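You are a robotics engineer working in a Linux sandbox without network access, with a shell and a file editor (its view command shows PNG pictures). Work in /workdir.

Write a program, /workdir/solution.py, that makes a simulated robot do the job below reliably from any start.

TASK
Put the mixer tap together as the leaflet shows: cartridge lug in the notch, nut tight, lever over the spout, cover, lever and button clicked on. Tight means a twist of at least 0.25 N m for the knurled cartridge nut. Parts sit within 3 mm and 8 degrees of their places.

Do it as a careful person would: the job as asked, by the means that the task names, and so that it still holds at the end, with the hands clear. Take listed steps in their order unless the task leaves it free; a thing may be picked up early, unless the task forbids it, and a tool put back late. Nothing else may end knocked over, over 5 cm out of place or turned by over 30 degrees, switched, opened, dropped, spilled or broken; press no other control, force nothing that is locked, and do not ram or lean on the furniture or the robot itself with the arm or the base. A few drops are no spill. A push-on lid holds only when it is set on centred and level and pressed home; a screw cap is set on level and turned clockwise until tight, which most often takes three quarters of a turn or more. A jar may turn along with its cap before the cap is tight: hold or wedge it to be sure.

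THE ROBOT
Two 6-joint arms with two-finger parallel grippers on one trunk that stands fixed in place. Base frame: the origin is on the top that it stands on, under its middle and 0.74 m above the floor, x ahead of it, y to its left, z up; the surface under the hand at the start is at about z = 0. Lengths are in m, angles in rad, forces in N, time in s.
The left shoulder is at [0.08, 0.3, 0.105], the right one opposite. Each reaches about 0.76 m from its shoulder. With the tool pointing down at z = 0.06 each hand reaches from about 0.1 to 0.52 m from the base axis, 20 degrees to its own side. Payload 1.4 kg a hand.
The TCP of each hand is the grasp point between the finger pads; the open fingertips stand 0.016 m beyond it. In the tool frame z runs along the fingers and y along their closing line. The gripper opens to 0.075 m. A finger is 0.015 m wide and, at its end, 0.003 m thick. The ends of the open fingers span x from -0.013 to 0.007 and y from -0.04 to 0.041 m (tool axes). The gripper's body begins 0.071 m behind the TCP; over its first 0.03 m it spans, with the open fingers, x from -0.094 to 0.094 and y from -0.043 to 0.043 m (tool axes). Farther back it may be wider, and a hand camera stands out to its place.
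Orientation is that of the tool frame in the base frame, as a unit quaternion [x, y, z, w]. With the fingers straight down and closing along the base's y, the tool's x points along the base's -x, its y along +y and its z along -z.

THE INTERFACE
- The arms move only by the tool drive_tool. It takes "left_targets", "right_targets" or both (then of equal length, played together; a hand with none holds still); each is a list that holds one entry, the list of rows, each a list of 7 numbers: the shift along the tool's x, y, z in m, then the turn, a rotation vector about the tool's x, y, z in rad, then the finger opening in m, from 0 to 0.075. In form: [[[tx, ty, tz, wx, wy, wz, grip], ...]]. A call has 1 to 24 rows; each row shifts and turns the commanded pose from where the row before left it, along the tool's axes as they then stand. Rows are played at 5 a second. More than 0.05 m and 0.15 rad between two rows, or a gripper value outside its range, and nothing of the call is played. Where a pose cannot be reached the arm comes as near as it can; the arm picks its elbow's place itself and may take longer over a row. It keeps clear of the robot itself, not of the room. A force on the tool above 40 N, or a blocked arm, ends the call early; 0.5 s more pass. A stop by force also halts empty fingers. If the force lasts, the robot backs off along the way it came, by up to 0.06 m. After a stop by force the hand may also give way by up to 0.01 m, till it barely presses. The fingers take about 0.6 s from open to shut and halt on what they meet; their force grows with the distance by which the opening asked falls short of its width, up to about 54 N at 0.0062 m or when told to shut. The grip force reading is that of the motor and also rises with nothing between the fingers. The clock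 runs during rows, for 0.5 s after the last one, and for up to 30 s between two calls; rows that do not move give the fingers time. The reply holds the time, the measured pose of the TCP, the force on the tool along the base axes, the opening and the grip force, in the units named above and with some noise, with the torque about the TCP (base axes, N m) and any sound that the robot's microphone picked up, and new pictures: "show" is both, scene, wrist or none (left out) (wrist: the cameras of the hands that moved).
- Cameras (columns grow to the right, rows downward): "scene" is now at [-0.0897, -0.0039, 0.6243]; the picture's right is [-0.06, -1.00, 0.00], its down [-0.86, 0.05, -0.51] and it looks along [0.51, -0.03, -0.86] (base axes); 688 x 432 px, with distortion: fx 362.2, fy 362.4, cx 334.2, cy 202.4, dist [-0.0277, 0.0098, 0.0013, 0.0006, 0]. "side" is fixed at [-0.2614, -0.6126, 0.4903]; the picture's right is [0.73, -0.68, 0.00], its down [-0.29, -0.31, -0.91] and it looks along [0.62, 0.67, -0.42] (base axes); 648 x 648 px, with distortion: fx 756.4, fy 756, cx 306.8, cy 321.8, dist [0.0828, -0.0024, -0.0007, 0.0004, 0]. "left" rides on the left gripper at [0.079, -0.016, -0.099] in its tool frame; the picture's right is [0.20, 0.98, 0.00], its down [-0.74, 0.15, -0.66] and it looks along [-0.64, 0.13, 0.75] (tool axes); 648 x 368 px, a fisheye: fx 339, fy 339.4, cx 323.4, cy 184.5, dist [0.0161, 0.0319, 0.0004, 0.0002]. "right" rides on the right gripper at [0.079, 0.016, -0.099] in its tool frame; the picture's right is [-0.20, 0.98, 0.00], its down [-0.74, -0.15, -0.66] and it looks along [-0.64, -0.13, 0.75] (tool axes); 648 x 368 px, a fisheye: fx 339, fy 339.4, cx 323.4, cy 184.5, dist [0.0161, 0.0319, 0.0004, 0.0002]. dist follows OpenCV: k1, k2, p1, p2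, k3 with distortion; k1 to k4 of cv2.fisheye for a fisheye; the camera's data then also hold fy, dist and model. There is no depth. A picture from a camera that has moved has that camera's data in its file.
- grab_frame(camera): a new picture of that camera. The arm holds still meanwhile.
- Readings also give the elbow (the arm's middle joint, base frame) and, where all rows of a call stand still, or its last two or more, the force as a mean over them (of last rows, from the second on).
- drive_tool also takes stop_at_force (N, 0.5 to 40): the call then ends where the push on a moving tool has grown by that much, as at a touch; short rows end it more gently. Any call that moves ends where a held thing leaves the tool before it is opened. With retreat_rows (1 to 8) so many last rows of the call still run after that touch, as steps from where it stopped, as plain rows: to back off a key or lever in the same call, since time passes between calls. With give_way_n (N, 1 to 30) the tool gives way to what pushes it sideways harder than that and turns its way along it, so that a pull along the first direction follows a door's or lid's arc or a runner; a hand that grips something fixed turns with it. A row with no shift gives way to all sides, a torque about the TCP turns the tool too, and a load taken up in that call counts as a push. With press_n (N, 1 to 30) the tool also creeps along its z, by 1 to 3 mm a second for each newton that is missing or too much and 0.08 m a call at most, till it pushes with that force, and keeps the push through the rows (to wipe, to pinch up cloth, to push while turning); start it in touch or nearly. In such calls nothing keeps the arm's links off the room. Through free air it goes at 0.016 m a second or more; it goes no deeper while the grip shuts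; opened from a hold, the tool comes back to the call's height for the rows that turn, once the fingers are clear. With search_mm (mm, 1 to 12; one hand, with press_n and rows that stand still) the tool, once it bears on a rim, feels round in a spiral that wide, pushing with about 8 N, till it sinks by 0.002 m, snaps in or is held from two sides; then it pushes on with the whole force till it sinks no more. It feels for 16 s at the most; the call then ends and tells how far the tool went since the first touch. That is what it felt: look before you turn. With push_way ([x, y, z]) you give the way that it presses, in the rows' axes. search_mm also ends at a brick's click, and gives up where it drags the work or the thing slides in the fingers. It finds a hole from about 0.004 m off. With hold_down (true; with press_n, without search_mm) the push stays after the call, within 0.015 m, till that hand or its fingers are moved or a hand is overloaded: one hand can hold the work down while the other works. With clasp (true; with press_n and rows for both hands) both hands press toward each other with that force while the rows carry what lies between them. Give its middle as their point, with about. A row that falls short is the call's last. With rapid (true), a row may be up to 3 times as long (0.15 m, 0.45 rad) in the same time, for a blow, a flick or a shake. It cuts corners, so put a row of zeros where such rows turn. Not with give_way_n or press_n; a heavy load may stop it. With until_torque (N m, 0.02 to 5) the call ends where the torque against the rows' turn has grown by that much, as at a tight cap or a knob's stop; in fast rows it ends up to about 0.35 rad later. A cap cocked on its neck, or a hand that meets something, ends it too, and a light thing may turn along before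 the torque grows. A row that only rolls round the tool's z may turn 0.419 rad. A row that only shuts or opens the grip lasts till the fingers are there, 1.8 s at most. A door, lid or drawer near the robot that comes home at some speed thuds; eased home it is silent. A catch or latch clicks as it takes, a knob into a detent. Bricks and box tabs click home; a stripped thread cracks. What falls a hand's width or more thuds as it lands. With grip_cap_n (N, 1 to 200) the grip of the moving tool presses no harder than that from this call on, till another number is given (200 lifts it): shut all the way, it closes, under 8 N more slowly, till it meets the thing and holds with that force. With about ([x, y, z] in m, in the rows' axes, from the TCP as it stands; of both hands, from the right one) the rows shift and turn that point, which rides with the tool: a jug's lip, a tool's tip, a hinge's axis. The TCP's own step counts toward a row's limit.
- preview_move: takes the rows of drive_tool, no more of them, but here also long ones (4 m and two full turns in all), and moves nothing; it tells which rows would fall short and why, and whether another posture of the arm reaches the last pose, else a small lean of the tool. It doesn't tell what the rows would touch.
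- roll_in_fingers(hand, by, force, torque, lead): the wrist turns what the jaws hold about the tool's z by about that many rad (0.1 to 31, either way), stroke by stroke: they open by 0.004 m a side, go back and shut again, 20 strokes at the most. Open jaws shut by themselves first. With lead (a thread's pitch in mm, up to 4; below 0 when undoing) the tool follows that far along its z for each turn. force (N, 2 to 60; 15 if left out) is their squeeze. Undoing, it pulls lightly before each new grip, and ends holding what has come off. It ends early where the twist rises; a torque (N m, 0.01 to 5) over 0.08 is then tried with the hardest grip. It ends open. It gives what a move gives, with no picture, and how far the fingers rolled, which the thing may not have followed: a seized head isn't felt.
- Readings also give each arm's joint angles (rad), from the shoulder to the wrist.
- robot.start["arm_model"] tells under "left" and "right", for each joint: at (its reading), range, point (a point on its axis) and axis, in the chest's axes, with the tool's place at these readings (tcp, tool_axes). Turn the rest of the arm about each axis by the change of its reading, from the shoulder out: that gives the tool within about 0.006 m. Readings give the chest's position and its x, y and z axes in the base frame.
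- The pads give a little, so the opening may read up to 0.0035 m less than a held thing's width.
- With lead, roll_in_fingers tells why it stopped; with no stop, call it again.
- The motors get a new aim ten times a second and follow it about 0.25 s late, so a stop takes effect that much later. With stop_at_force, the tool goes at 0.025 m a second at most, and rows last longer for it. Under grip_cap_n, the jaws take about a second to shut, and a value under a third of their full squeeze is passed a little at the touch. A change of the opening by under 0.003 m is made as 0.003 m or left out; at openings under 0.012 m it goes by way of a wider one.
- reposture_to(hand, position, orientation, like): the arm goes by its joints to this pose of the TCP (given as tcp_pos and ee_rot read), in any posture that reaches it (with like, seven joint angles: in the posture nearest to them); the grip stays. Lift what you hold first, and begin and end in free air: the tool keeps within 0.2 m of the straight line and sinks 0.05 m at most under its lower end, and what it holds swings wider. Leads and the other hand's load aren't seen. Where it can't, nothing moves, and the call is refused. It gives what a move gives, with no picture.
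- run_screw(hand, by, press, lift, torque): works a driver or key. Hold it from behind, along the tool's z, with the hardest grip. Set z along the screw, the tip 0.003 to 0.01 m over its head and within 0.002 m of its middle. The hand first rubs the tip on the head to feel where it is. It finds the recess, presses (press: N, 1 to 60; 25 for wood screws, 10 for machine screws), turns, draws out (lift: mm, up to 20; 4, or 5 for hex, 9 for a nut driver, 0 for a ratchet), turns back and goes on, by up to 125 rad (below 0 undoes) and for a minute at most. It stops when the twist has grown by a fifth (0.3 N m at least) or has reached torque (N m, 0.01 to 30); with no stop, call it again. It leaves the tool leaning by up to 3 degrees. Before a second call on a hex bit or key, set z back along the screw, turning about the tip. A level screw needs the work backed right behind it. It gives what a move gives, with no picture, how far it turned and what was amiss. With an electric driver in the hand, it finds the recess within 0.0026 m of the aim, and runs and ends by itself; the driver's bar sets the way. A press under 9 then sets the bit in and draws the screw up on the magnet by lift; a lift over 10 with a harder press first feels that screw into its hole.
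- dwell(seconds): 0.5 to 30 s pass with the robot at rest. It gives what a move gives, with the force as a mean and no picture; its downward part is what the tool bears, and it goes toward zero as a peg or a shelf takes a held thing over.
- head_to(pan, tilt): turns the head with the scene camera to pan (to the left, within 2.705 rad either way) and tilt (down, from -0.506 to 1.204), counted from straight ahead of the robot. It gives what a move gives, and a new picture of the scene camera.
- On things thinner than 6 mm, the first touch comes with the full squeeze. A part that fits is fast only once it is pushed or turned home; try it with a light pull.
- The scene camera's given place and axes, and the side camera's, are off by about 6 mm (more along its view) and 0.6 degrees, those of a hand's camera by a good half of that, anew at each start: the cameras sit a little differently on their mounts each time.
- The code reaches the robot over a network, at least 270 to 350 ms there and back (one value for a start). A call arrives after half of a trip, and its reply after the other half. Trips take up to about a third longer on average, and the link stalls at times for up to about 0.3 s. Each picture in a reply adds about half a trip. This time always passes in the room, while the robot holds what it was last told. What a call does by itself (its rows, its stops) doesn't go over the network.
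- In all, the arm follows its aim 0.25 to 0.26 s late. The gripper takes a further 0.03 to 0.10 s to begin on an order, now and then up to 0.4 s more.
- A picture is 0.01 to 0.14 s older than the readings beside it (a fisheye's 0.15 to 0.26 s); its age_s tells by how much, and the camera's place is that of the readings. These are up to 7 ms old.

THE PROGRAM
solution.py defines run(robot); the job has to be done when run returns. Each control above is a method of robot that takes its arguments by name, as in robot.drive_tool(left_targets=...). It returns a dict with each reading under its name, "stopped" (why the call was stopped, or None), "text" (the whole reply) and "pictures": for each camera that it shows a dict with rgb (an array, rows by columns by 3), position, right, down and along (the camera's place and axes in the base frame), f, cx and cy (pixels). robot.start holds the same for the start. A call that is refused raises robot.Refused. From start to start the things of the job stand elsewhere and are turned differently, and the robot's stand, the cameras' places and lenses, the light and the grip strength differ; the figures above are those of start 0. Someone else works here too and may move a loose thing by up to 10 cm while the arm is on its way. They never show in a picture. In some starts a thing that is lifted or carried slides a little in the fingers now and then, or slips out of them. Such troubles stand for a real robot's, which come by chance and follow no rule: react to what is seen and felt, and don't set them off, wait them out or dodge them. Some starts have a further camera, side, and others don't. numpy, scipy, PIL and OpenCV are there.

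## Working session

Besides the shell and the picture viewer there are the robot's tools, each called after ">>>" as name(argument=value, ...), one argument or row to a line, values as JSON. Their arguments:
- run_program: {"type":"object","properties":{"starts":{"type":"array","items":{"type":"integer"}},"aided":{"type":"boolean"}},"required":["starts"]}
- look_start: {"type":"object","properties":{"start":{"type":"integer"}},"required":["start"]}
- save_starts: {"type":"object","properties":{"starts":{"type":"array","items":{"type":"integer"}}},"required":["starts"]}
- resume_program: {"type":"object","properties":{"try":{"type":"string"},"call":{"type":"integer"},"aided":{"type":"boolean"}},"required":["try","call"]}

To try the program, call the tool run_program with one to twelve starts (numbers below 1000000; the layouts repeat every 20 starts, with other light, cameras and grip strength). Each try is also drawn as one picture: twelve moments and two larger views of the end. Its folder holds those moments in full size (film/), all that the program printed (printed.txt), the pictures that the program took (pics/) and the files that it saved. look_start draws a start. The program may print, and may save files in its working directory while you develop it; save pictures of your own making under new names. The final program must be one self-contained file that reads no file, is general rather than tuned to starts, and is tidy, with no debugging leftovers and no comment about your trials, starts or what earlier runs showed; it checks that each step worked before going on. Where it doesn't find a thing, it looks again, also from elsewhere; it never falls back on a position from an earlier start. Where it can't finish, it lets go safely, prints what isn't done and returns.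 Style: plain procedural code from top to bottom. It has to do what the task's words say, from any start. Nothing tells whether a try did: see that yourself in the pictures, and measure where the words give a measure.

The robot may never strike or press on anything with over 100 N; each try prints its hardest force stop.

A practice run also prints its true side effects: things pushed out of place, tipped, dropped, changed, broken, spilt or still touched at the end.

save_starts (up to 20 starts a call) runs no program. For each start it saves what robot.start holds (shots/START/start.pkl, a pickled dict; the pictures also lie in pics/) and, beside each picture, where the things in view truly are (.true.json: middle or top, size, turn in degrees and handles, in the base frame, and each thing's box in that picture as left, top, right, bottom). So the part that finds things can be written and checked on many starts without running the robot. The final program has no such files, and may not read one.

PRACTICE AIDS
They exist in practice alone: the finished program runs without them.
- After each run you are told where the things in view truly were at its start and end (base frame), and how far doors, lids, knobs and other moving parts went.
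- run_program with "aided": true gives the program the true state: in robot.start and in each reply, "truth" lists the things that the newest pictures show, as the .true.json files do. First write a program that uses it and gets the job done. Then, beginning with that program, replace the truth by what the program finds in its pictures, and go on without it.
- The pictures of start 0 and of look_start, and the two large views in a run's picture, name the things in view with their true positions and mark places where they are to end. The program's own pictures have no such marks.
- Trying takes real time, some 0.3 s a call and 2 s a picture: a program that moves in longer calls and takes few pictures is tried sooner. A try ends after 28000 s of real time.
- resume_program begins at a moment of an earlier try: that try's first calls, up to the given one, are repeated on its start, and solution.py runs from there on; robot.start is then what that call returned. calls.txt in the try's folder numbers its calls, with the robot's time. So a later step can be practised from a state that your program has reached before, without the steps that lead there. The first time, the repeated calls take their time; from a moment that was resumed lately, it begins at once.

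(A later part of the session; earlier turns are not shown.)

```bash
cd /workdir; cat runs/019_start0/printed.txt | cut -c1-230 | head -230
```

```text
  pic 0 c0 scene: tap 0.75|left tr 0.83|right t 0.83|seal 0.74|cartrid 0.71|nut 0.83|cover 0.79|lever 0.78|button 0.71|rod 0.61
  pic 1 c0 left: left tr 0.79
  pic 2 c0 right: right t 0.83|cover 0.73|rod 0.72
  pic 3 c3 left: tap 0.49|left tr 0.79|seal 0.80|cartrid 0.58|nut 0.81|left fi 0.74 
  pic 4 c6 left: tap 0.05|left tr 0.84|right t 0.69|seal 0.81|cover 0.74|left fi 0.80 
  pic 5 c8 left: left tr 0.83|seal 0.82|cartrid 0.65|nut 0.77|left fi 0.73 
  pic 6 c11 right: right t 0.83|cover 0.80|lever 0.78|button 0.77|rod 0.75|right f 0.75 
  pic 7 c13 right: tap 0.08|left tr 0.84|right t 0.80|seal 0.80|cartrid 0.79|nut 0.78|lever 0.75|button 0.76|right f 0.68 
  pic 8 c16 right: right t 0.68|cover 0.76|lever 0.78|button 0.77|right f 0.67 
MOVED tap
seal left 14.999999999999998 -130.0 -70.0
  pic 9 c22 left: tap 0.50|left tr 0.79|right t 0.84|cover 0.73|lever 0.62|rod 0.69|seal 0.79 err [ 0.1 -0.2 -0.3] yaw -0 tilt 0.0/0
  pic 10 c24 left: tap 0.48|left tr 0.82|right t 0.82|cover 0.65|rod 0.58|seal 0.75 err [ 0.1 -0.1 -0.4] yaw -0 tilt 0.0/0
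  pic 11 c29 left: tap 0.50|left tr 0.74|right t 0.83|cover 0.71|lever 0.66|button 0.54|rod 0.69|seal 0.78 err [ 0.1 -0.6 -0.4] yaw 0 tilt 1.0/1
  pic 12 c31 left: tap 0.66|right t 0.79|cover 0.74|lever 0.68|rod 0.69|seal 0.80 err [-0.2  0.  -0.5] yaw 0 tilt 0.4/1
  pic 13 c34 left: tap 0.65|right t 0.82|cover 0.76|lever 0.76|rod 0.77|seal 0.77 err [-0.4  0.3  0.2] yaw 0 tilt 0.2/1
   over c35 rel [ 0.1 -0.  31.5 -0.  -0.2 -3.9] sd [0.46 0.5  0.41 0.56] F [0.3, 0.0, -0.9] w 0.0337
   TRUE seal [ -0.8   0.7 115. ] yaw -4.0 tilt 1 [0.115, 0.128] True tap [0.161, -0.032, 0.056] -27.0
== seal_over: call 35 sim 88s real 90s cpu 6s pics 14
   lower 113.2 c37 rel [ 0.7  0.2 29.6 -0.  -0.2 -3.9] sd [0.6  0.63 0.52 0.56] F [-0.2, 0.6, -0.4] w 0.0337
   lower 110.8 c38 rel [-0.3 -0.  27.1 -0.1  0.1 -3.7] sd [0.64 0.67 0.58 0.57] F [0.7, -0.7, 0.5] w 0.0337
   lower 108.5 c40 rel [ 0.1 -0.3 24.9 -0.  -0.1 -3.5] sd [0.67 0.71 0.67 0.57] F [-0.2, -0.9, -0.8] w 0.0337
  pic 14 c43 left: tap 0.64|right t 0.84|cover 0.74|lever 0.73|rod 0.69|seal 0.76 err [ 0.5 -0.4 -0.6] yaw 3 tilt 0.2/0
   end c43 rel [ 0.4 -0.1 -0.7 -0.   0.1  0. ] sd [0.43 0.52 0.89 0.66] F [-0.3, 1.8, -1.8] w 0.0477
   TRUE seal [ 0.2 -1.1 84. ] yaw -3.0 tilt 0 [0.084, 0.096] True tap [0.161, -0.032, 0.056] -27.0
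== seal: call 43 sim 98s real 102s cpu 6s pics 15
cartridge left 14.999999999999998 90.0 243.06263426287148
  pic 15 c47 left: left tr 0.82|cartrid 0.73 err [0.1 0.4 0. ] yaw 0 tilt 0.1/0
  pic 16 c49 left: left tr 0.82|cartrid 0.71 err [ 0.1  0.5 -0. ] yaw 0 tilt 0.2/0
  pic 17 c53 left: left tr 0.83|cartrid 0.66 err [-1.   0.6 -0.3] yaw 0 tilt 1.0/0
  pic 18 c56 left: tap 0.67|right t 0.85|seal 0.65|cover 0.76|lever 0.72|button 0.65|rod 0.73|cartrid 0.68 err [-0.6 -1.1 -0.1] yaw 1 tilt 0.1/1
  pic 19 c60 left: tap 0.67|right t 0.85|cover 0.75|lever 0.72|button 0.67|rod 0.72|cartrid 0.66 err [-0.9 -1.3 -0.7] yaw 0 tilt 0.2/1
   over c62 rel [-0.  -0.  19.2  0.1 -0.1 -0. ] sd [0.46 0.43 0.43 0.19] F [0.3, -1.1, 0.2] w 0.023
   TRUE cartridge [ -1.   -0.2 115. ] yaw -1.0 tilt 1 [0.115, 0.174] True tap [0.161, -0.032, 0.056] -27.0
== cartridge_over: call 62 sim 136s real 145s cpu 8s pics 20
   lower 112.7 c64 rel [-0.4 -0.3 16.2 -0.1  0.1 -0. ] sd [0.54 0.52 0.6  0.21] F [1.2, 0.2, -1.1] w 0.023
   lower 110.1 c65 rel [-0.   0.1 14.7 -0.   0.1 -0. ] sd [0.58 0.56 0.63 0.21] F [-0.4, -1.1, -0.3] w 0.023
   lower 107.6 c67 rel [ 0.1  0.3 11.8 -0.   0.1 -0.2] sd [0.63 0.62 0.68 0.22] F [0.2, -1.6, -0.4] w 0.023
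   lower 105.0 c68 rel [ 0.1  0.2  9.2 -0.1  0.1  0.1] sd [0.65 0.64 0.69 0.22] F [0.9, -0.1, -0.2] w 0.023
   lower 102.5 c69 rel [ 0.2  0.3  6.5 -0.1  0.1 -0.1] sd [0.66 0.66 0.71 0.23] F [0.7, 0.0, -0.6] w 0.023
   push 8 c70 rel [ 0.1 -0.4  2.4 -0.4  0.2 -0.6] sd [0.67 0.67 0.74 0.23] F [-0.1, 1.0, 5.7] w 0.023
   push 18 c71 rel [-0.  -0.1 -1.5 -0.7  0.6  0.2] sd [0.69 0.68 0.77 0.23] F [-0.6, -0.6, 13.7] w 0.023
   eased c73 rel [ 0.1  0.6  0.  -0.4  0.5  0.2] sd [0.69 0.69 0.78 0.23] F [0.6, 0.2, -4.5] w 0.023
  pic 20 c76 left: tap 0.69|right t 0.83|cover 0.77|lever 0.70|button 0.64|rod 0.74|cartrid 0.66 err [-0.8  0.4  0.1] yaw 1 tilt 0.5/1
   end c76 rel [-0.1  0.   0.  -0.5  0.3  1.2] sd [0.47 0.32 0.68 0.32] F [-1.5, 2.2, -2.7] w 0.0379
   TRUE cartridge [-0.1  0.3 96. ] yaw 0.0 tilt 1 [0.096, 0.155] True tap [0.161, -0.032, 0.056] -27.0
== cartridge: call 76 sim 156s real 175s cpu 8s pics 21
nut left 20.0 -110.0 -70.0
  pic 21 c79 left: tap 0.48|left tr 0.80|right t 0.75|cover 0.70|lever 0.70|button 0.58|rod 0.73|nut 0.80 err [ 0.3 -0.  -0.1] yaw 0 tilt 0.0/0
  pic 22 c81 left: tap 0.46|left tr 0.75|right t 0.73|cover 0.66|lever 0.64|nut 0.79 err [ 0.3  0.  -0. ] yaw 0 tilt 0.1/0
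  pic 23 c85 left: tap 0.59|left tr 0.82|right t 0.69|cover 0.63|lever 0.72|button 0.68|nut 0.79 err [0.6 0.6 1.3] yaw 0 tilt 0.7/1
  pic 24 c87 left: tap 0.70|right t 0.74|cartrid 0.65|rod 0.73|nut 0.68 err [0.  0.6 0.1] yaw 0 tilt 0.3/0
  pic 25 c92 left: tap 0.69|right t 0.81|cartrid 0.71|rod 0.71|nut 0.68 err [0.1 0.8 0.6] yaw 0 tilt 0.3/1
   over c96 rel [ -0.1  -0.2  53.1  -0.2   0.  -23.7] sd [0.49 0.48 0.43 0.29] F [0.4, -0.1, -1.5] w 0.0501
   TRUE nut [ -0.3  -0.2 157. ] yaw -24.0 tilt 0 [0.157, 0.181] True tap [0.161, -0.032, 0.056] -27.0
== nut_over: call 96 sim 190s real 219s cpu 10s pics 26
  pic 26 c102 left: tap 0.68|right t 0.80|cartrid 0.55|cover 0.70|rod 0.73|nut 0.77 err [-0.4  0.8  0.6] yaw 0 tilt 0.3/0
   TRUE nut [  0.6   0.3 120. ] yaw -24.0 tilt 0 [0.12, 0.145] True tap [0.161, -0.032, 0.056] -27.0
   lower 117.8 c104 rel [ -0.2  -0.1  13.2  -0.3   0.1 -23.7] sd [0.33 0.45 0.55 0.27] F [0.4, -0.2, -1.9] w 0.0501
   lower 115.2 c105 rel [  0.4   0.   11.7  -0.2  -0.  -23.8] sd [0.39 0.54 0.6  0.28] F [0.3, 0.7, -1.8] w 0.0501
   lower 112.6 c107 rel [ -0.2  -0.    8.4  -0.1   0.  -23.7] sd [0.43 0.6  0.65 0.28] F [-0.4, -0.1, -0.6] w 0.0501
   lower 110.1 c108 rel [ -0.3   0.2   6.5  -0.1   0.2 -23.7] sd [0.48 0.64 0.67 0.29] F [-0.1, -0.3, -1.2] w 0.0501
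   lower 107.5 c109 rel [ -0.4   0.1   4.7  -0.1   0.2 -23.7] sd [0.49 0.66 0.69 0.29] F [0.1, 0.6, -0.3] w 0.0501
   turned 0.49 yaw -151.4 of 26 -153.1 torque 0.10 z [-0.1  -0.44 -0.87]
   turned 0.99 yaw -152.3 of 26 -153.1 torque 0.11 z [-0.15 -0.65 -0.12]
   turned 1.48 yaw -151.3 of 26 -153.1 torque 0.12 z [-0.13  0.   -1.22]
   turned 1.97 yaw -152.1 of 26 -153.1 torque 0.07 z [-0.12 -0.09 -0.45]
   ! 143 drive_tool stopped in row 4 (left hand): the torque grew by the amount asked; the commanded pose is now the measured one
   turned 1.98 yaw 21.5 of 26 -153.1 torque -0.08 z [-0.02  0.38 -0.28]
   fine 2.00 lag 1.5 torque 0.10 z [ 1.07  0.23 -0.01]
   fine 2.02 lag 1.3 torque 0.06 z [ 0.71 -0.03  0.15]
   fine 2.04 lag 1.4 torque 0.08 z [ 0.96 -0.08  0.04]
   fine 2.06 lag 1.4 torque 0.11 z [0.94 0.16 0.26]
   fine 2.08 lag 0.8 torque 0.07 z [ 1.05 -0.04  0.26]
   fine 2.10 lag 1.0 torque 0.10 z [1.06 0.19 0.25]
   fine 2.12 lag 1.4 torque 0.10 z [ 1.22 -0.04  0.18]
   fine 2.14 lag 1.6 torque 0.10 z [ 1.11 -0.13  0.22]
   fine 2.16 lag 1.5 torque 0.08 z [ 1.05 -0.02  0.38]
   fine 2.18 lag 1.5 torque 0.11 z [ 1.2  -0.19  0.29]
   fine 2.20 lag 1.3 torque 0.09 z [ 1.25 -0.21  0.45]
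   fine 2.22 lag 1.3 torque 0.10 z [ 1.36 -0.25  0.89]
   fine 2.24 lag 1.2 torque 0.10 z [ 1.31 -0.27  0.84]
   fine 2.26 lag 1.4 torque 0.12 z [ 1.28 -0.2   0.74]
   fine 2.27 lag 1.4 torque 0.11 z [ 1.3  -0.13  0.83]
   fine 2.29 lag 1.4 torque 0.08 z [ 1.38 -0.18  0.78]
   fine 2.31 lag 1.6 torque 0.12 z [ 1.29 -0.18  0.93]
   fine 2.33 lag 1.5 torque 0.10 z [ 1.29 -0.22  0.92]
   fine 2.35 lag 1.2 torque 0.08 z [ 1.26  0.31 -0.67]
   fine 2.37 lag 1.1 torque 0.07 z [ 1.5   0.32 -0.7 ]
   fine 2.39 lag 1.1 torque 0.06 z [ 1.54  0.26 -0.84]
   fine 2.41 lag 1.3 torque 0.10 z [ 1.51  0.19 -0.69]
   fine 2.43 lag 1.3 torque 0.08 z [ 1.62  0.23 -0.67]
   fine 2.45 lag 1.4 torque 0.10 z [ 1.72  0.21 -0.63]
   fine 2.47 lag 1.3 torque 0.10 z [ 1.56  0.32 -0.82]
   fine 2.48 lag 1.3 torque 0.07 z [ 1.71  0.   -0.82]
   fine 2.50 lag 1.4 torque 0.12 z [ 1.64 -0.01 -0.69]
   fine 2.52 lag 1.5 torque 0.06 z [ 1.54 -0.07 -0.46]
   fine 2.54 lag 1.5 torque 0.03 z [ 1.82 -0.07 -0.47]
   fine 2.56 lag 1.6 torque 0.08 z [ 1.94 -0.12 -0.22]
   fine 2.58 lag 0.8 torque 0.08 z [ 1.81 -0.2  -0.12]
   fine 2.60 lag 1.8 torque 0.12 z [ 1.65 -0.04 -0.21]
   fine 2.62 lag 1.8 torque 0.11 z [ 2.08  0.01 -0.12]
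   fine 2.64 lag 1.4 torque 0.09 z [ 1.7  -0.03  0.05]
   fine 2.66 lag 1.6 torque 0.14 z [ 1.83 -0.33 -0.05]
   fine 2.68 lag 1.1 torque 0.12 z [ 1.88 -0.2  -0.18]
   fine 2.70 lag 1.8 torque 0.10 z [ 0.63  0.2  -0.14]
   fine 2.71 lag 2.1 torque 0.12 z [ 0.66  0.34 -0.19]
   fine 2.73 lag 1.6 torque 0.08 z [ 0.94  0.36 -0.11]
   fine 2.75 lag 1.4 torque 0.10 z [ 0.92  0.23 -0.07]
   fine 2.77 lag 1.3 torque 0.11 z [0.79 0.07 0.09]
   fine 2.79 lag 1.5 torque 0.10 z [1.21 0.07 0.06]
   fine 2.81 lag 1.8 torque 0.13 z [ 1.09 -0.03 -0.02]
   fine 2.83 lag 1.5 torque 0.09 z [ 0.95 -0.08 -0.04]
   fine 2.85 lag 1.7 torque 0.15 z [ 1.01 -0.02  0.02]
   fine 2.87 lag 1.8 torque 0.14 z [ 0.98 -0.04  0.26]
   fine 2.89 lag 1.7 torque 0.13 z [ 1.38 -0.13  0.36]
   fine 2.91 lag 1.6 torque 0.12 z [ 1.32 -0.11  0.42]
   fine 2.93 lag 1.8 torque 0.10 z [ 1.08 -0.4   0.47]
   fine 2.95 lag 2.1 torque 0.14 z [ 1.1  -0.32  0.48]
   fine 2.97 lag 2.1 torque 0.22 z [ 1.27 -0.28  0.59]
   fine 2.97 lag 1.6 torque 0.28 z [ 1.15 -0.33  0.47]
   fine 2.98 lag 1.4 torque 0.31 z [ 1.1  -0.21  0.44]
   fine 2.98 lag 1.9 torque 0.34 z [ 0.96 -0.23  0.5 ]
   fine 2.98 lag 2.3 torque 0.40 z [ 0.94 -0.36  0.42]
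   fine 2.99 lag 2.6 torque 0.52 z [ 0.79 -0.67  0.61]
   fine 2.99 lag 2.8 torque 0.57 z [ 0.95 -0.5   0.64]
  pic 27 c215 left: tap 0.72|right t 0.85|cartrid 0.75|cover 0.73|lever 0.72|rod 0.72|nut 0.77 err [-0.   0.4  0.2] yaw 22 tilt 0.3/0
   end c215 rel [-0.3  0.2  0.5  0.2  0.  -0. ] sd [0.41 0.3  0.48 0.51] F [-0.1, 2.0, -1.7] w 0.0637
   TRUE nut [ -0.3  -0.2 104. ] yaw -22.0 tilt 0 [0.104, 0.128] True tap [0.161, -0.032, 0.056] -27.0
== nut: call 215 sim 396s real 592s cpu 12s pics 28
cover right 25.0 -70.0 50.0
  pic 28 c220 right: right t 0.80|lever 0.70|button 0.72|rod 0.75|cover 0.78 err [ 0.3 -0.2 -0. ] yaw -0 tilt 0.0/0
  pic 29 c222 right: right t 0.83|lever 0.75|button 0.66|rod 0.62|cover 0.76 err [ 0.3 -0.2 -0. ] yaw -0 tilt 0.0/0
  pic 30 c226 right: right t 0.83|lever 0.70|button 0.73|rod 0.70|cover 0.78 err [ 0.3 -0.2  1.1] yaw 0 tilt 0.4/0
  pic 31 c228 right: tap 0.70|left tr 0.85|right t 0.80|cartrid 0.79|nut 0.76|cover 0.73 err [-0.5  0.3  0.4] yaw -0 tilt 0.4/1
  pic 32 c233 right: tap 0.71|left tr 0.84|right t 0.80|nut 0.73|cover 0.73 err [-0.4  0.6  0.3] yaw 1 tilt 0.3/0
   over c238 rel [ 0.   0.2 57.6  0.1  0.1 56.6] sd [0.51 0.55 0.59 0.2 ] F [0.5, 0.1, -0.8] w 0.0561
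   TRUE cover [  0.1   1.2 157. ] yaw 56.0 tilt 0 [0.157, 0.195] True tap [0.161, -0.032, 0.056] -27.0
== cover_over: call 238 sim 438s real 651s cpu 14s pics 33
  pic 33 c243 right: tap 0.70|left tr 0.85|right t 0.80|nut 0.77|cover 0.72 err [-0.7  0.3  0. ] yaw 0 tilt 0.2/0
   lower 105.5 c248 rel [-1.1 -0.   5.5  0.  -0.1 56.3] sd [0.57 0.6  0.72 0.21] F [0.3, 1.2, 0.2] w 0.0561
   lower 103.2 c249 rel [-0.2  0.1  3.4  0.  -0.  56.3] sd [0.59 0.62 0.75 0.21] F [0.9, -0.6, -0.5] w 0.0561
   lower 101.0 c250 rel [ 0.   0.1  1.2  0.  -0.1 56.3] sd [0.61 0.64 0.76 0.21] F [0.4, 0.9, 0.4] w 0.0561
   push 14 c251 rel [ 1.2 -0.8 -0.3 -0.4 -0.3 56.3] sd [0.62 0.64 0.77 0.21] F [0.3, 1.0, 12.9] w 0.0561
   push 20 c252 rel [ 1.9 -1.  -0.8 -0.5 -0.5 56.4] sd [0.62 0.65 0.77 0.21] F [0.6, 0.2, 17.3] w 0.0561
   ! 253 drive_tool heard: snap
   push 25 c253 rel [ 4.1 -1.  -6.  -1.  -1.5 56.4] sd [0.63 0.65 0.79 0.22] F [0.0, -0.2, 21.3] w 0.0561
   eased c255 rel [-0.4  0.1 -0.   0.  -0.2 56.3] sd [0.64 0.67 0.82 0.22] F [1.6, -0.7, -2.4] w 0.0561
  pic 34 c258 right: tap 0.64|left tr 0.84|right t 0.80|cartrid 0.74|cover 0.70 err [-0.5 -0.1  0.9] yaw -56 tilt 0.4/0
   end c258 rel [ 0.3 -0.   0.6  0.2 -0.1 -0. ] sd [0.43 0.34 0.44 0.36] F [-0.3, 0.7, 0.0] w 0.0748
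   TRUE cover [ -0.3  -0.2 100. ] yaw 56.0 tilt 0 [0.1, 0.137] True tap [0.161, -0.032, 0.056] -27.0
== cover: call 258 sim 468s real 705s cpu 14s pics 35
lever right 20.0 0.0 62.95692085991495
  pic 35 c261 right: right t 0.84|button 0.80|lever 0.72 err [ 0.6 -0.3  0.1] yaw 0 tilt 0.2/0
  pic 36 c263 right: right t 0.83|button 0.80|lever 0.69 err [ 0.6 -0.3  0.1] yaw 0 tilt 0.2/0
  pic 37 c270 right: right t 0.80|button 0.81|lever 0.71 err [ 0.5 -0.4  0.1] yaw -0 tilt 0.7/0
  pic 38 c272 right: tap 0.59|left tr 0.83|cover 0.75|lever 0.64 err [0.3 0.9 0.4] yaw -1 tilt 0.6/1
  pic 39 c276 right: tap 0.59|left tr 0.85|cover 0.74|lever 0.63 err [-0.3  0.9  0.7] yaw -0 tilt 0.4/1
   over c282 rel [ 0.1  0.1 18.7  0.1 -0.1  0.2] sd [0.54 0.44 0.53 0.27] F [0.3, 0.2, -0.8] w 0.041
   TRUE lever [  0.3   1.  157. ] yaw 0.0 tilt 1 [0.157, 0.189] True tap [0.161, -0.032, 0.056] -27.0
== lever_over: call 282 sim 504s real 739s cpu 15s pics 40
   lower 154.0 c284 rel [ 0.2 -0.1 15.9  0.  -0.2 -0.1] sd [0.63 0.48 0.59 0.27] F [0.6, -0.2, -0.5] w 0.041
   lower 151.3 c285 rel [-0.1 -0.3 12.9 -0.  -0.1  0. ] sd [0.67 0.49 0.64 0.27] F [0.2, -0.3, -1.9] w 0.041
   lower 148.7 c287 rel [-0.9 -0.  10.5  0.1  0.1  0.1] sd [0.71 0.51 0.69 0.27] F [0.2, -1.7, -1.1] w 0.041
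   lower 146.0 c289 rel [-0.7 -0.5  8.1 -0.1  0.1 -0. ] sd [0.72 0.52 0.71 0.27] F [0.6, -0.9, -1.1] w 0.041
   lower 143.3 c291 rel [-0.8 -0.4  5.6 -0.1  0.1  0. ] sd [0.73 0.53 0.73 0.27] F [0.4, -0.7, -1.8] w 0.041
   lower 140.7 c293 rel [-1.1 -0.5  2.9 -0.1  0.2  0. ] sd [0.74 0.54 0.74 0.27] F [0.6, 0.2, -1.8] w 0.041
   lower 138.0 c295 rel [-1.  -0.5  1.3 -0.1  0.3  0. ] sd [0.74 0.55 0.76 0.27] F [0.3, 0.0, 1.8] w 0.041
  pic 40 c296 right: tap 0.64|left tr 0.85|cover 0.71|lever 0.66 err [0.5 1.  0.5] yaw -0 tilt 0.3/0
   TRUE lever [ -0.1  -0.4 139. ] yaw 0.0 tilt 0 [0.139, 0.171] True tap [0.161, -0.032, 0.056] -27.0
   push 5 c297 rel [-1.2  0.2  0.9 -0.1  0.2 -0.1] sd [0.42 0.26 0.4  0.23] F [-0.6, -1.5, 1.4] w 0.041
   push 10 c298 rel [-1.1  0.2  0.3 -0.1  0.1 -0. ] sd [0.43 0.3  0.44 0.23] F [0.2, -0.8, 8.1] w 0.041
   push 15 c299 rel [-0.5 -0.1 -0.1 -0.2 -0.1 -0. ] sd [0.45 0.32 0.45 0.23] F [0.2, -0.2, 11.8] w 0.041
   push 20 c300 rel [-0.4 -0.4 -0.6 -0.3 -0.2  0. ] sd [0.46 0.34 0.48 0.23] F [0.9, -1.2, 17.7] w 0.041
   ! 301 drive_tool heard: snap
   push 25 c301 rel [ 0.6 -0.2 -4.  -0.1 -0.9  0. ] sd [0.5  0.38 0.58 0.23] F [1.0, -0.6, 20.9] w 0.041
   eased c303 rel [-1.8  0.6  0.1  0.1  0.1 -0.1] sd [0.56 0.41 0.66 0.24] F [-0.5, 0.2, -3.3] w 0.041
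  pic 41 c306 right: tap 0.67|left tr 0.85|cover 0.69|lever 0.71 err [-0.8 -0.1  0.3] yaw 0 tilt 0.5/0
   end c306 rel [-1.   0.   0.2  0.2  0.3  0.1] sd [0.47 0.32 0.51 0.41] F [0.8, -0.6, 0.5] w 0.0748
   TRUE lever [ -1.5   0.1 138. ] yaw 0.0 tilt 0 [0.138, 0.169] True tap [0.161, -0.032, 0.056] -27.0
== lever: call 306 sim 536s real 784s cpu 16s pics 42
button right 25.0 -70.0 50.0
  pic 42 c310 right: right t 0.84|rod 0.66|button 0.79 err [ 0.1  0.1 -0. ] yaw -0 tilt 0.1/0
  pic 43 c312 right: right t 0.83|rod 0.63|button 0.78 err [ 0.1  0.  -0. ] yaw -0 tilt 0.0/0
  pic 44 c319 right: right t 0.84|rod 0.66|button 0.79 err [ 0.2  0.1 -0.1] yaw 0 tilt 0.7/0
  pic 45 c321 right: left tr 0.84|right t 0.79|cover 0.72|lever 0.72|button 0.81 err [-0.3 -0.6  1.1] yaw -0 tilt 0.6/2
  pic 46 c326 right: left tr 0.85|right t 0.80|cover 0.72|lever 0.69|button 0.79 err [-0.5 -0.5  1. ] yaw 0 tilt 0.4/1
   over c332 rel [-0.4  0.1  8.4 -0.  -0.1 56.2] sd [0.56 0.74 0.78 0.55] F [0.1, -0.8, -0.8] w 0.0181
   TRUE button [ -0.8   0.7 171. ] yaw 56.0 tilt 1 [0.171, 0.182] True tap [0.161, -0.032, 0.056] -27.0
== button_over: call 332 sim 579s real 823s cpu 17s pics 47
   lower 168.6 c333 rel [ 0.5  0.   5.5 -0.2 -0.1 55.9] sd [0.58 0.75 0.79 0.55] F [-0.3, -0.8, -0.8] w 0.0181
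   lower 165.8 c334 rel [-0.2  0.   3.4 -0.1 -0.1 55.9] sd [0.6  0.76 0.8  0.55] F [0.3, 0.7, -1.0] w 0.0181
   lower 163.0 c336 rel [-0.9 -1.   1.7 -0.   0.4 56. ] sd [0.63 0.79 0.82 0.55] F [-0.5, 0.2, 2.8] w 0.0181
  pic 47 c337 right: left tr 0.83|right t 0.80|cover 0.70|lever 0.70|button 0.75 err [-0.5 -0.2  1.2] yaw -0 tilt 0.3/1
   TRUE button [ -1.2  -0.6 164. ] yaw 56.0 tilt 1 [0.164, 0.176] True tap [0.161, -0.032, 0.056] -27.0
   push 5 c338 rel [-0.2 -0.3  1.8  0.   0.1 55.9] sd [0.36 0.59 0.45 0.49] F [0.6, -0.4, 2.9] w 0.0181
   push 10 c339 rel [-0.1 -0.7  1.5 -0.1  0.1 55.9] sd [0.37 0.6  0.46 0.49] F [0.4, -1.4, 8.3] w 0.0181
   push 15 c340 rel [ 0.3 -1.1  0.7 -0.3 -0.1 55.9] sd [0.4  0.62 0.5  0.49] F [0.5, -1.6, 11.6] w 0.0181
   push 20 c341 rel [ 0.8 -1.2 -0.3 -0.4 -0.3 56. ] sd [0.42 0.63 0.54 0.49] F [-0.2, -2.0, 17.3] w 0.0181
   ! 342 drive_tool heard: snap
   push 25 c342 rel [ 2.3 -0.9 -5.1 -0.8 -1.5 56. ] sd [0.48 0.67 0.63 0.49] F [-0.4, -1.8, 20.3] w 0.0181
   eased c344 rel [-0.5 -0.   1.   0.1 -0.1 55.9] sd [0.53 0.7  0.72 0.5 ] F [0.1, -0.8, -2.1] w 0.0181
  pic 48 c347 right: left tr 0.83|right t 0.79|cover 0.72|lever 0.72|button 0.78 err [-0.5 -0.9  1.1] yaw -56 tilt 0.1/0
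   end c347 rel [-0.1 -0.1  1.  -0.   0.   0. ] sd [0.56 0.37 0.7  0.63] F [-0.2, 0.5, -0.1] w 0.0748
   TRUE button [ -1.2  -0.6 163. ] yaw 56.0 tilt 0 [0.163, 0.174] True tap [0.161, -0.032, 0.056] -27.0
== button: call 347 sim 599s real 859s cpu 18s pics 49
rod right 20.0 -50.0 70.0
  pic 49 c350 right: right t 0.82|rod 0.74 err [-0.  -0.2 -0.1] yaw 0 tilt 0.2/0
  pic 50 c352 right: right t 0.83|rod 0.76 err [ 0.  -0.2 -0.1] yaw 0 tilt 0.2/0
  pic 51 c358 right: right t 0.82|rod 0.72 err [ 0.6 -0.2 -0.3] yaw -0 tilt 0.5/1
  pic 52 c360 right: left tr 0.85|lever 0.73|button 0.75|rod 0.76 err [0.2 0.7 0.6] yaw 0 tilt 0.1/1
  pic 53 c365 right: left tr 0.85|cover 0.65|lever 0.73|button 0.75|rod 0.74 err [-0.7 -0.4  0.3] yaw -0 tilt 0.8/1
   over c371 rel [ 0.3 -0.3 34.5 -0.2 -0.1 56. ] sd [0.66 0.86 0.71 0.53] F [-0.4, 0.3, -1.1] w 0.0127
   TRUE rod [-0.1 -0.1 74. ] yaw 56.0 tilt 0 [0.074, 0.171] True tap [0.161, -0.032, 0.056] -27.0
== rod_over: call 371 sim 639s real 903s cpu 19s pics 54
   lower 69.0 c373 rel [-0.7 -0.1 29.8  0.1  0.  56.2] sd [0.75 0.94 0.82 0.54] F [0.7, -0.5, -1.6] w 0.0127
   lower 63.5 c375 rel [-0.8  0.3 25.1  0.1 -0.  56.1] sd [0.8  0.98 0.86 0.54] F [-0.8, -0.2, -0.5] w 0.0127
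   lower 58.0 c377 rel [ 0.   0.4 16.4  0.  -0.2 56. ] sd [0.83 1.01 0.91 0.54] F [-1.2, -1.2, -1.5] w 0.0127
  pic 54 c380 right: left tr 0.84|lever 0.75|button 0.77|rod 0.00
   end c380 rel [ 0.  0. -0.  0.  0.  0.] sd [0.7 0.7 2.  0.7] F [0.2, -0.9, 0.0] w 0.0748
   TRUE rod [-0.1 -0.1 35. ] yaw 57.0 tilt 0 [0.035, 0.131] True tap [0.161, -0.032, 0.056] -27.0
== rod: call 380 sim 650s real 922s cpu 19s pics 55
== last: call 381 sim 656s real 927s cpu 19s pics 55
```

```bash
cd /workdir; for s in 9 2 16; do echo "=== $s"; grep -v "fine\|lower\|  pic" runs/019_start$s/printed.txt | cut -c1-200 | grep -v "^   over\|eased\|^   end" | tail -62; done
```

```text
=== 9
   ! 146 drive_tool stopped in row 23 (left hand): the torque grew by the amount asked; the commanded pose is now the measured one
   turned 1.77 yaw -149.1 of 10 -150.1 torque -0.10 z [ 0.16 -0.64 -1.37]
   TRUE nut [  0.5  -0.1 104. ] yaw 83.0 tilt 0 [0.104, 0.128] True tap [0.16, -0.035, 0.056] -158.0
== nut: call 233 sim 430s real 686s cpu 12s pics 28
cover right 25.0 -70.0 80.0
   TRUE cover [  0.2  -1.  157. ] yaw 217.0 tilt 0 [0.157, 0.194] True tap [0.16, -0.035, 0.056] -158.0
== cover_over: call 258 sim 477s real 733s cpu 14s pics 33
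   push 14 c273 rel [  -0.1    0.9   -1.4   -0.     0.5 -142.3] sd [0.55 0.74 0.72 0.24] F [0.3, 0.8, 9.6] w 0.056
   ! 274 drive_tool heard: snap
   push 20 c274 rel [  -0.7    1.4   -2.7   -0.2    0.9 -142.2] sd [0.55 0.74 0.72 0.25] F [0.2, 0.1, 16.7] w 0.056
   TRUE cover [  0.5  -0.1 100. ] yaw 216.0 tilt 0 [0.1, 0.137] True tap [0.16, -0.035, 0.056] -158.0
== cover: call 279 sim 509s real 783s cpu 14s pics 35
lever left 35.0 -29.999999999999996 -98.14088167099045
   TRUE lever [  1.3  -0.6 155. ] yaw 0.0 tilt 1 [0.155, 0.188] True tap [0.16, -0.035, 0.056] -158.0
== lever_over: call 301 sim 551s real 820s cpu 16s pics 40
   TRUE lever [  1.3  -1.2 136. ] yaw 1.0 tilt 2 [0.136, 0.172] True tap [0.16, -0.035, 0.056] -158.0
   push 5 c319 rel [ 0.8 -0.   1.   0.2  0.1  0.2] sd [0.44 0.26 0.34 0.2 ] F [0.2, 0.0, 2.9] w 0.0406
   push 10 c320 rel [ 1.1 -0.1 -0.4  0.2 -0.2  0.2] sd [0.46 0.28 0.47 0.2 ] F [-0.1, 0.4, 7.6] w 0.0406
   push 15 c321 rel [ 1.8 -0.  -1.6  0.2 -0.5  0.2] sd [0.48 0.31 0.52 0.2 ] F [-0.2, 1.6, 12.6] w 0.0406
   ! 322 drive_tool heard: snap
   push 20 c322 rel [ 2.8 -0.  -3.5  0.2 -1.   0.2] sd [0.52 0.32 0.6  0.2 ] F [0.5, 0.8, 19.4] w 0.0406
   TRUE lever [  1.3  -1.2 138. ] yaw 1.0 tilt 0 [0.138, 0.169] True tap [0.16, -0.035, 0.056] -158.0
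== lever: call 327 sim 587s real 882s cpu 16s pics 42
button right 25.0 -70.0 70.0
   TRUE button [  0.2  -1.  172. ] yaw 207.0 tilt 1 [0.172, 0.183] True tap [0.16, -0.035, 0.056] -158.0
== button_over: call 349 sim 628s real 936s cpu 18s pics 47
   TRUE button [  1.1  -1.4 164. ] yaw 207.0 tilt 1 [0.164, 0.176] True tap [0.16, -0.035, 0.056] -158.0
   push 5 c358 rel [   0.1    0.3    1.9    0.4    0.  -152.8] sd [0.31 0.57 0.38 0.47] F [0.0, 0.6, 2.5] w 0.0179
   push 10 c359 rel [  -0.1    0.6    1.4    0.3    0.3 -152.8] sd [0.33 0.59 0.42 0.47] F [0.4, 0.4, 6.8] w 0.0179
   push 15 c360 rel [  -0.4    1.     1.1    0.2    0.5 -152.8] sd [0.35 0.62 0.43 0.47] F [0.8, 0.3, 11.5] w 0.0179
   push 20 c361 rel [  -0.8    1.3    0.2    0.     0.7 -152.8] sd [0.37 0.63 0.46 0.48] F [0.1, -0.6, 16.6] w 0.0179
   ! 362 drive_tool heard: snap
   push 25 c362 rel [  -1.8    2.1   -4.2   -0.8    1.8 -152.7] sd [0.39 0.66 0.56 0.48] F [1.0, 0.0, 20.8] w 0.0179
   TRUE button [  1.5  -0.5 163. ] yaw 207.0 tilt 0 [0.163, 0.174] True tap [0.16, -0.035, 0.056] -158.0
== button: call 367 sim 654s real 989s cpu 18s pics 49
rod right 25.0 -50.0 90.0
   ! 378 drive_tool stopped in row 5 (right hand): the held thing left the tool; the commanded pose is now the measured one
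== last: call 378 sim 675s real 1011s cpu 19s pics 51
Traceback (most recent call last):
  File "solution.py", line 1192, in run
    try: main(robot)
         ~~~~^^^^^^^
  File "solution.py", line 1197, in main
    for name in PARTS: one(name)
                       ~~~^^^^^^
  File "solution.py", line 1182, in one
    take(name,hand,lean,yaw); carry(name,hand,lean,there); show('over',name); tru(name); checkpoint(name+'_over')
    ~~~~^^^^^^^^^^^^^^^^^^^^
  File "solution.py", line 967, in take
    glide(hand, shift(z=0.045) @ pose(hand), 0.012)
    ~~~~~^^^^^^^^^^^^^^^^^^^^^^^^^^^^^^^^^^^^^^^^^^
  File "solution.py", line 799, in glide
    return follow(hand, [joints_for(hand, between(start, goal, (i + 1) / count)) for i in range(count)], grip, **options)
  File "solution.py", line 774, in follow
    return play(hand, [*(aims + way * DRAG), aims[-1] + way[-1] * DRAG, aims[-1]], grip, **options)
  File "solution.py", line 739, in play
    raise Trouble(f"the {hand} arm was stopped ({reply['stopped'] or 'out of reach'})")
<run_path>.Trouble: the right arm was stopped (stopped in row 5 (right hand): the held thing left the tool; the commanded pose is now the measured one)
=== 2
seal left 14.999999999999998 -130.0 -50.0
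   TRUE seal [  1.2  -0.7 114. ] yaw 63.0 tilt 1 [0.114, 0.127] True tap [0.286, -0.004, 0.056] -74.0
== seal_over: call 43 sim 98s real 103s cpu 6s pics 14
   TRUE seal [ 0.5  0.6 84. ] yaw 63.0 tilt 0 [0.084, 0.096] True tap [0.286, -0.004, 0.056] -74.0
== seal: call 50 sim 106s real 115s cpu 6s pics 15
cartridge left 20.0 -110.0 -3.3592194676213425
   TRUE cartridge [  1.5  -1.4 116. ] yaw 0.0 tilt 1 [0.116, 0.175] True tap [0.286, -0.004, 0.056] -74.0
== cartridge_over: call 74 sim 144s real 160s cpu 8s pics 20
   push 8 c85 rel [-0.4 -0.1  2.9 -0.2 -0.  -1.2] sd [0.72 0.75 0.87 0.26] F [-0.4, 2.3, 1.9] w 0.0229
   push 18 c86 rel [ 0.2 -0.8 -2.2 -0.6 -0.2 -0.1] sd [0.72 0.75 0.89 0.26] F [-0.9, 0.9, 10.6] w 0.0229
   TRUE cartridge [-0.2  0.2 96. ] yaw 0.0 tilt 1 [0.096, 0.155] True tap [0.286, -0.004, 0.056] -74.0
== cartridge: call 91 sim 168s real 199s cpu 8s pics 21
nut left 25.0 -100.0 -29.999999999999996
   TRUE nut [  2.2  -0.9 153. ] yaw 53.0 tilt 1 [0.153, 0.178] True tap [0.286, -0.004, 0.056] -74.0
== nut_over: call 114 sim 205s real 246s cpu 10s pics 26
   TRUE nut [  1.5   0.3 119. ] yaw 53.0 tilt 0 [0.119, 0.144] True tap [0.286, -0.004, 0.056] -74.0
   turned 0.47 yaw -135.1 of 33 -136.3 torque 0.11 z [-0.22 -0.62 -1.2 ]
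   turned 0.94 yaw -135.1 of 33 -136.3 torque 0.05 z [-2.03 -0.61  0.66]
   turned 1.40 yaw -135.3 of 33 -136.3 torque 0.06 z [-1.74 -0.9   1.34]
   turned 1.87 yaw -135.1 of 33 -136.3 torque 0.07 z [ 0.46 -0.84 -0.27]
   turned 2.34 yaw -134.6 of 33 -136.3 torque 0.04 z [-0.32 -1.11  1.09]
   turned 2.79 yaw -130.7 of 33 -136.3 torque 0.14 z [ 0.07 -0.88  0.21]
   TRUE nut [  0.5   0.6 104. ] yaw 56.0 tilt 0 [0.104, 0.128] True tap [0.286, -0.004, 0.056] -74.0
== nut: call 203 sim 374s real 522s cpu 12s pics 28
cover right 25.0 -70.0 50.0
   TRUE cover [  0.5   0.6 156. ] yaw 103.0 tilt 0 [0.156, 0.193] True tap [0.286, -0.004, 0.056] -74.0
== cover_over: call 227 sim 415s real 580s cpu 13s pics 33
   ! 241 drive_tool heard: snap
   push 14 c241 rel [  0.1   1.4  -1.1   0.3  -0.5 103.9] sd [0.75 0.72 0.91 0.23] F [1.2, 1.7, 16.1] w 0.0562
   TRUE cover [  0.5   0.6 100. ] yaw 104.0 tilt 0 [0.1, 0.137] True tap [0.286, -0.004, 0.056] -74.0
== cover: call 246 sim 441s real 637s cpu 14s pics 35
lever right 25.0 10.0 26.21217865055948
   TRUE lever [  2.6  -2.1 156. ] yaw 0.0 tilt 1 [0.156, 0.189] True tap [0.286, -0.004, 0.056] -74.0
== lever_over: call 271 sim 478s real 686s cpu 15s pics 40
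   TRUE lever [  1.   0. 139.] yaw -1.0 tilt 0 [0.139, 0.17] True tap [0.286, -0.004, 0.056] -74.0
   push 5 c285 rel [-0.5 -0.1  0.7  0.   0.2  0. ] sd [0.42 0.29 0.35 0.21] F [1.1, 2.3, 7.2] w 0.0407
   push 10 c286 rel [-0.8  0.8  0.5  0.3  0.2  0. ] sd [0.48 0.39 0.5  0.21] F [-0.5, 0.9, 11.1] w 0.0407
   push 15 c287 rel [-1.   0.9  0.2  0.3  0.2 -0.1] sd [0.51 0.41 0.52 0.21] F [0.3, 0.1, 14.8] w 0.0407
   push 20 c288 rel [-0.8  1.9 -1.   0.7  0.1 -0.1] sd [0.53 0.44 0.59 0.22] F [0.6, -0.2, 21.0] w 0.0407
   ! 289 drive_tool heard: snap
   push 25 c289 rel [ 0.1  3.1 -5.6  1.4 -0.6 -0.1] sd [0.57 0.51 0.72 0.22] F [-1.2, -0.5, 24.6] w 0.0407
   TRUE lever [  0.    0.3 138. ] yaw -1.0 tilt 0 [0.138, 0.169] True tap [0.286, -0.004, 0.056] -74.0
== lever: call 294 sim 508s real 733s cpu 16s pics 42
button right 25.0 -90.0 50.0
   TRUE button [  2.5   0.  171. ] yaw 124.0 tilt 1 [0.171, 0.183] True tap [0.286, -0.004, 0.056] -74.0
== button_over: call 317 sim 546s real 770s cpu 17s pics 47
   TRUE button [  0.3  -0.4 164. ] yaw 124.0 tilt 1 [0.164, 0.176] True tap [0.286, -0.004, 0.056] -74.0
   push 5 c327 rel [ -0.3  -0.1   1.7   0.1   0.3 124.3] sd [0.36 0.63 0.57 0.47] F [-0.3, 0.5, 3.1] w 0.0174
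   push 10 c328 rel [ -0.6   0.6   1.5   0.2   0.  124.2] sd [0.4  0.66 0.64 0.47] F [-1.1, -1.1, 7.8] w 0.0174
   push 15 c329 rel [ -0.6   1.    0.9   0.2  -0.2 124.1] sd [0.43 0.68 0.69 0.48] F [0.0, -0.2, 14.3] w 0.0174
   ! 330 drive_tool heard: snap
   push 20 c330 rel [ -0.    1.6  -0.3   0.3  -0.6 124.2] sd [0.49 0.69 0.71 0.48] F [-1.3, -1.7, 19.8] w 0.0174
   TRUE button [  0.3  -0.4 163. ] yaw 124.0 tilt 0 [0.163, 0.174] True tap [0.286, -0.004, 0.056] -74.0
== button: call 335 sim 569s real 809s cpu 17s pics 49
rod right 25.0 -50.0 29.999999999999996
   TRUE rod [ 3.1  1.  73. ] yaw 67.0 tilt 1 [0.073, 0.17] True tap [0.286, -0.004, 0.056] -74.0
== rod_over: call 358 sim 605s real 844s cpu 18s pics 54
   TRUE rod [-1.3  0.2 35. ] yaw 68.0 tilt 2 [0.035, 0.131] True tap [0.286, -0.004, 0.056] -74.0
== rod: call 367 sim 616s real 861s cpu 18s pics 55
== last: call 368 sim 621s real 865s cpu 18s pics 55
=== 16
seal right 10.0 0.0 29.999999999999996
   TRUE seal [ -0.    0.2 115. ] yaw 20.0 tilt 2 [0.115, 0.128] True tap [0.26, -0.147, 0.056] -80.0
== seal_over: call 40 sim 94s real 96s cpu 6s pics 14
   TRUE seal [-0.   0.2 84. ] yaw 22.0 tilt 0 [0.084, 0.096] True tap [0.26, -0.147, 0.056] -80.0
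== seal: call 49 sim 105s real 111s cpu 6s pics 15
cartridge left 35.0 -119.99999999999999 -19.5518088983836
   TRUE cartridge [  2.3  -0.9 113. ] yaw 0.0 tilt 1 [0.113, 0.172] True tap [0.26, -0.147, 0.056] -80.0
== cartridge_over: call 73 sim 150s real 164s cpu 8s pics 20
   push 8 c84 rel [-1.  -0.4 -1.6 -1.2  0.3 -0.8] sd [0.85 0.76 1.04 0.28] F [-0.9, 3.8, 2.3] w 0.0228
   push 18 c85 rel [ 0.8 -0.1 -4.1 -1.4  0.2 -0.4] sd [0.86 0.76 1.09 0.29] F [-0.3, 0.1, 14.6] w 0.0228
   TRUE cartridge [ 0.7  1.4 96. ] yaw 0.0 tilt 2 [0.096, 0.155] True tap [0.26, -0.147, 0.056] -80.0
== cartridge: call 90 sim 175s real 204s cpu 8s pics 21
nut right 20.0 10.0 29.999999999999996
   TRUE nut [  1.    0.1 155. ] yaw 10.0 tilt 0 [0.155, 0.18] True tap [0.26, -0.147, 0.056] -80.0
== nut_over: call 117 sim 223s real 261s cpu 10s pics 26
   TRUE nut [ -0.    0.2 118. ] yaw 10.0 tilt 2 [0.118, 0.144] True tap [0.26, -0.147, 0.056] -80.0
   turned 0.56 yaw -64.9 of 136 -66.1 torque 0.06 z [-1.34 -0.65  2.28]
   turned 1.11 yaw -64.6 of 136 -66.1 torque 0.07 z [-1.08 -0.68  0.65]
   turned 1.67 yaw -65.2 of 136 -66.1 torque 0.09 z [-0.66 -0.72  1.19]
   turned 2.23 yaw -64.6 of 136 -66.1 torque 0.08 z [-1.22 -0.35  0.41]
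   turned 2.78 yaw -64.2 of 136 -66.1 torque 0.08 z [-1.42 -0.61 -0.55]
   TRUE nut [  1.    0.1 104. ] yaw -3.0 tilt 0 [0.104, 0.128] True tap [0.26, -0.147, 0.056] -80.0
== nut: call 200 sim 393s real 546s cpu 11s pics 28
cover right 25.0 -90.0 50.0
   TRUE cover [  1.1   1.  157. ] yaw 130.0 tilt 0 [0.157, 0.194] True tap [0.26, -0.147, 0.056] -80.0
== cover_over: call 227 sim 440s real 611s cpu 12s pics 33
   push 14 c243 rel [  0.3   1.3   0.2  -0.3  -0.3 129.4] sd [0.48 0.67 0.65 0.22] F [0.2, 0.5, 11.6] w 0.0558
   push 20 c244 rel [  0.5   1.8  -1.   -0.4  -0.5 129.4] sd [0.49 0.67 0.66 0.22] F [-0.3, -0.2, 18.1] w 0.0558
   ! 245 drive_tool heard: snap
   push 25 c245 rel [  2.8   2.7  -6.2  -1.3  -1.6 129.4] sd [0.49 0.67 0.67 0.23] F [-0.6, 0.4, 21.9] w 0.0558
   TRUE cover [  1.    0.1 100. ] yaw 130.0 tilt 0 [0.1, 0.137] True tap [0.26, -0.147, 0.056] -80.0
== cover: call 250 sim 473s real 680s cpu 13s pics 35
lever right 20.0 20.0 29.87283076403396
   TRUE lever [  2.2   1.2 156. ] yaw 0.0 tilt 1 [0.156, 0.187] True tap [0.26, -0.147, 0.056] -80.0
== lever_over: call 275 sim 511s real 717s cpu 14s pics 40
   TRUE lever [  1.    0.4 138. ] yaw 0.0 tilt 1 [0.138, 0.171] True tap [0.26, -0.147, 0.056] -80.0
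   push 5 c290 rel [-1.1  0.3  1.1  0.   0.4  0.3] sd [0.38 0.28 0.33 0.21] F [1.2, 0.5, 3.7] w 0.041
   push 10 c291 rel [-0.9  0.5  0.6  0.1  0.2  0.3] sd [0.41 0.31 0.37 0.21] F [-0.4, 0.5, 7.5] w 0.041
   push 15 c292 rel [-0.8  0.6 -0.   0.2  0.1  0.4] sd [0.42 0.32 0.4  0.21] F [-0.5, -0.1, 12.9] w 0.041
   push 20 c293 rel [-0.4  1.3 -0.5  0.4  0.   0.5] sd [0.44 0.36 0.42 0.22] F [-0.2, -0.1, 18.3] w 0.041
   ! 294 drive_tool heard: snap
   push 25 c294 rel [ 0.   1.1 -4.3  0.7 -0.9  0.5] sd [0.48 0.39 0.5  0.22] F [-0.4, 0.1, 19.9] w 0.041
   TRUE lever [  0.    0.6 138. ] yaw 0.0 tilt 0 [0.138, 0.169] True tap [0.26, -0.147, 0.056] -80.0
== lever: call 299 sim 544s real 767s cpu 15s pics 42
button right 25.0 -119.99999999999999 50.0
   TRUE button [  0.1   1.2 171. ] yaw 162.0 tilt 1 [0.171, 0.182] True tap [0.26, -0.147, 0.056] -80.0
== button_over: call 326 sim 592s real 814s cpu 16s pics 47
   TRUE button [ -0.    0.2 164. ] yaw 163.0 tilt 1 [0.164, 0.176] True tap [0.26, -0.147, 0.056] -80.0
   push 5 c333 rel [ -0.3   0.6   1.8   0.6  -0.2 162.5] sd [0.45 0.52 0.45 0.5 ] F [-1.6, -0.7, 3.2] w 0.0175
   push 10 c334 rel [ -0.    0.8   1.2   0.3  -0.4 162.6] sd [0.46 0.53 0.48 0.5 ] F [-1.8, -0.5, 8.3] w 0.0175
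   ! 335 drive_tool heard: snap
   push 15 c335 rel [  0.5   1.4  -0.1  -0.1  -0.8 162.5] sd [0.49 0.55 0.52 0.5 ] F [-1.8, -0.4, 11.8] w 0.0175
   TRUE button [ -0.    0.2 163. ] yaw 164.0 tilt 0 [0.163, 0.174] True tap [0.26, -0.147, 0.056] -80.0
== button: call 340 sim 611s real 846s cpu 17s pics 49
rod right 20.0 -70.0 20.0
   TRUE rod [ 1.4  0.6 75. ] yaw 81.0 tilt 0 [0.075, 0.171] True tap [0.26, -0.147, 0.056] -80.0
== rod_over: call 360 sim 646s real 881s cpu 18s pics 54
   TRUE rod [ 0.4  0.8 35. ] yaw 82.0 tilt 0 [0.035, 0.131] True tap [0.26, -0.147, 0.056] -80.0
== rod: call 369 sim 658s real 902s cpu 18s pics 55
== last: call 370 sim 662s real 905s cpu 18s pics 55
```

```bash
cd /workdir; cat dev/env.py dev/mont.py; ls dev runs | head -100; grep -n "pic [0-9] " runs/019_start9/printed.txt | cut -c1-200; tail -12 runs/019_start9/printed.txt | cut -c1-200
```

```text
import glob,sys
sys.path.insert(0,'/workdir/dev')
exec(''.join(open(f).read() for f in sorted(glob.glob('/workdir/src/[a-z]_*.py')))+open('/workdir/src/dbg.py').read())
from sheet import tile
class Fake:
    Refused=Exception
    def __init__(s,n):
        import json
        s.start=pickle.load(open(f'/workdir/shots/{n}/start.pkl','rb'))
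        s.start['truth']=[t for c in('left','right','side','scene') for t in json.load(open(f'/workdir/shots/{n}/pics/000_{c}.true.json'))['things']]
def fresh(n):
    NOW.clear(); COVARIANCE[:]=0; PARENT.clear(); LOCAL.clear(); DBG['truth']={}
    for k in JOINT_ERROR: JOINT_ERROR[k][:]=0
    r=Spy(Fake(n)); begin(r); return r
import sys,cv2,numpy as np
from sheet import tile
run=sys.argv[1]; ks=[int(k) for k in sys.argv[2].split(',')]; ims=[]
for k in ks:
    im=cv2.imread(f'/workdir/runs/{run}/dbg/{k:03d}.jpg'); h,w=im.shape[:2]; im=im[h-552:,w//2-300:w//2+300] if h==552 else im[:552,w//2-300:w//2+300]
    im=cv2.resize(im,(480,442),interpolation=cv2.INTER_AREA); cv2.putText(im,str(k),(5,20),0,0.7,(0,255,255),2); ims.append(im)
cv2.imwrite('/workdir/pics/m.png',tile(ims,3))
dev:
ba.pkl
ba.py
cams.pkl
cams.py
cams.txt
e1.py
e2.py
e3.py
env.py
fing.py
geo.json
geo.py
kerr.py
kerr2.py
kin.py
lib0.py
lib1.py
mont.py
plot.py
refilter.py
reg.py
reg2.py
reg3.py
reg4.py
reg5.py
replay.py
sheet.py
t.py
vis0.py

runs:
002_start1
003_start0
004_start0
005_start0
006_start0
007_start0
008_start0
009_start2
010_start2
011_start2
012_start2
013_start2
014_start2
015_start2
016_start12
016_start2
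016_start27
016_start36
016_start5
016_start8
017_start0
017_start16
017_start2
017_start9
018_start0
018_start16
018_start2
018_start9
019_start0
019_start16
019_start2
019_start9
1:  pic 0 c0 scene: tap 0.79|left tr 0.84|right t 0.84|seal 0.77|cartrid 0.75|nut 0.83|cover 0.80|lever 0.79|button 0.78|rod 0.73
2:  pic 1 c0 left: left tr 0.83|nut 0.78
3:  pic 2 c0 right: right t 0.83|cover 0.72|rod 0.75
4:  pic 3 c4 left: left tr 0.82|seal 0.81|cartrid 0.73|nut 0.82|left fi 0.76 
5:  pic 4 c7 left: tap 0.06|left tr 0.84|right t 0.72|seal 0.82|cover 0.76|lever 0.69|rod 0.75|left fi 0.85 
6:  pic 5 c9 left: left tr 0.83|seal 0.82|cartrid 0.67|nut 0.78|left fi 0.71 
7:  pic 6 c12 right: tap 0.09|right t 0.84|cover 0.79|lever 0.77|button 0.73|rod 0.77|right f 0.64 
8:  pic 7 c15 right: tap 0.13|left tr 0.84|right t 0.82|seal 0.81|cartrid 0.80|nut 0.82|lever 0.66|button 0.78|right f 0.79 
9:  pic 8 c17 right: tap 0.08|right t 0.76|cover 0.79|lever 0.77|button 0.78|rod 0.72|right f 0.77 
12:  pic 9 c22 left: tap 0.62|left tr 0.80|right t 0.85|cover 0.79|lever 0.75|rod 0.80|seal 0.81 err [ 0.3  0.1 -0.3] yaw 0 tilt 0.0/0
    take(name,hand,lean,yaw); carry(name,hand,lean,there); show('over',name); tru(name); checkpoint(name+'_over')
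    ~~~~^^^^^^^^^^^^^^^^^^^^
  File "solution.py", line 967, in take
    glide(hand, shift(z=0.045) @ pose(hand), 0.012)
    ~~~~~^^^^^^^^^^^^^^^^^^^^^^^^^^^^^^^^^^^^^^^^^^
  File "solution.py", line 799, in glide
    return follow(hand, [joints_for(hand, between(start, goal, (i + 1) / count)) for i in range(count)], grip, **options)
  File "solution.py", line 774, in follow
    return play(hand, [*(aims + way * DRAG), aims[-1] + way[-1] * DRAG, aims[-1]], grip, **options)
  File "solution.py", line 739, in play
    raise Trouble(f"the {hand} arm was stopped ({reply['stopped'] or 'out of reach'})")
<run_path>.Trouble: the right arm was stopped (stopped in row 5 (right hand): the held thing left the tool; the commanded pose is now the measured one)
```

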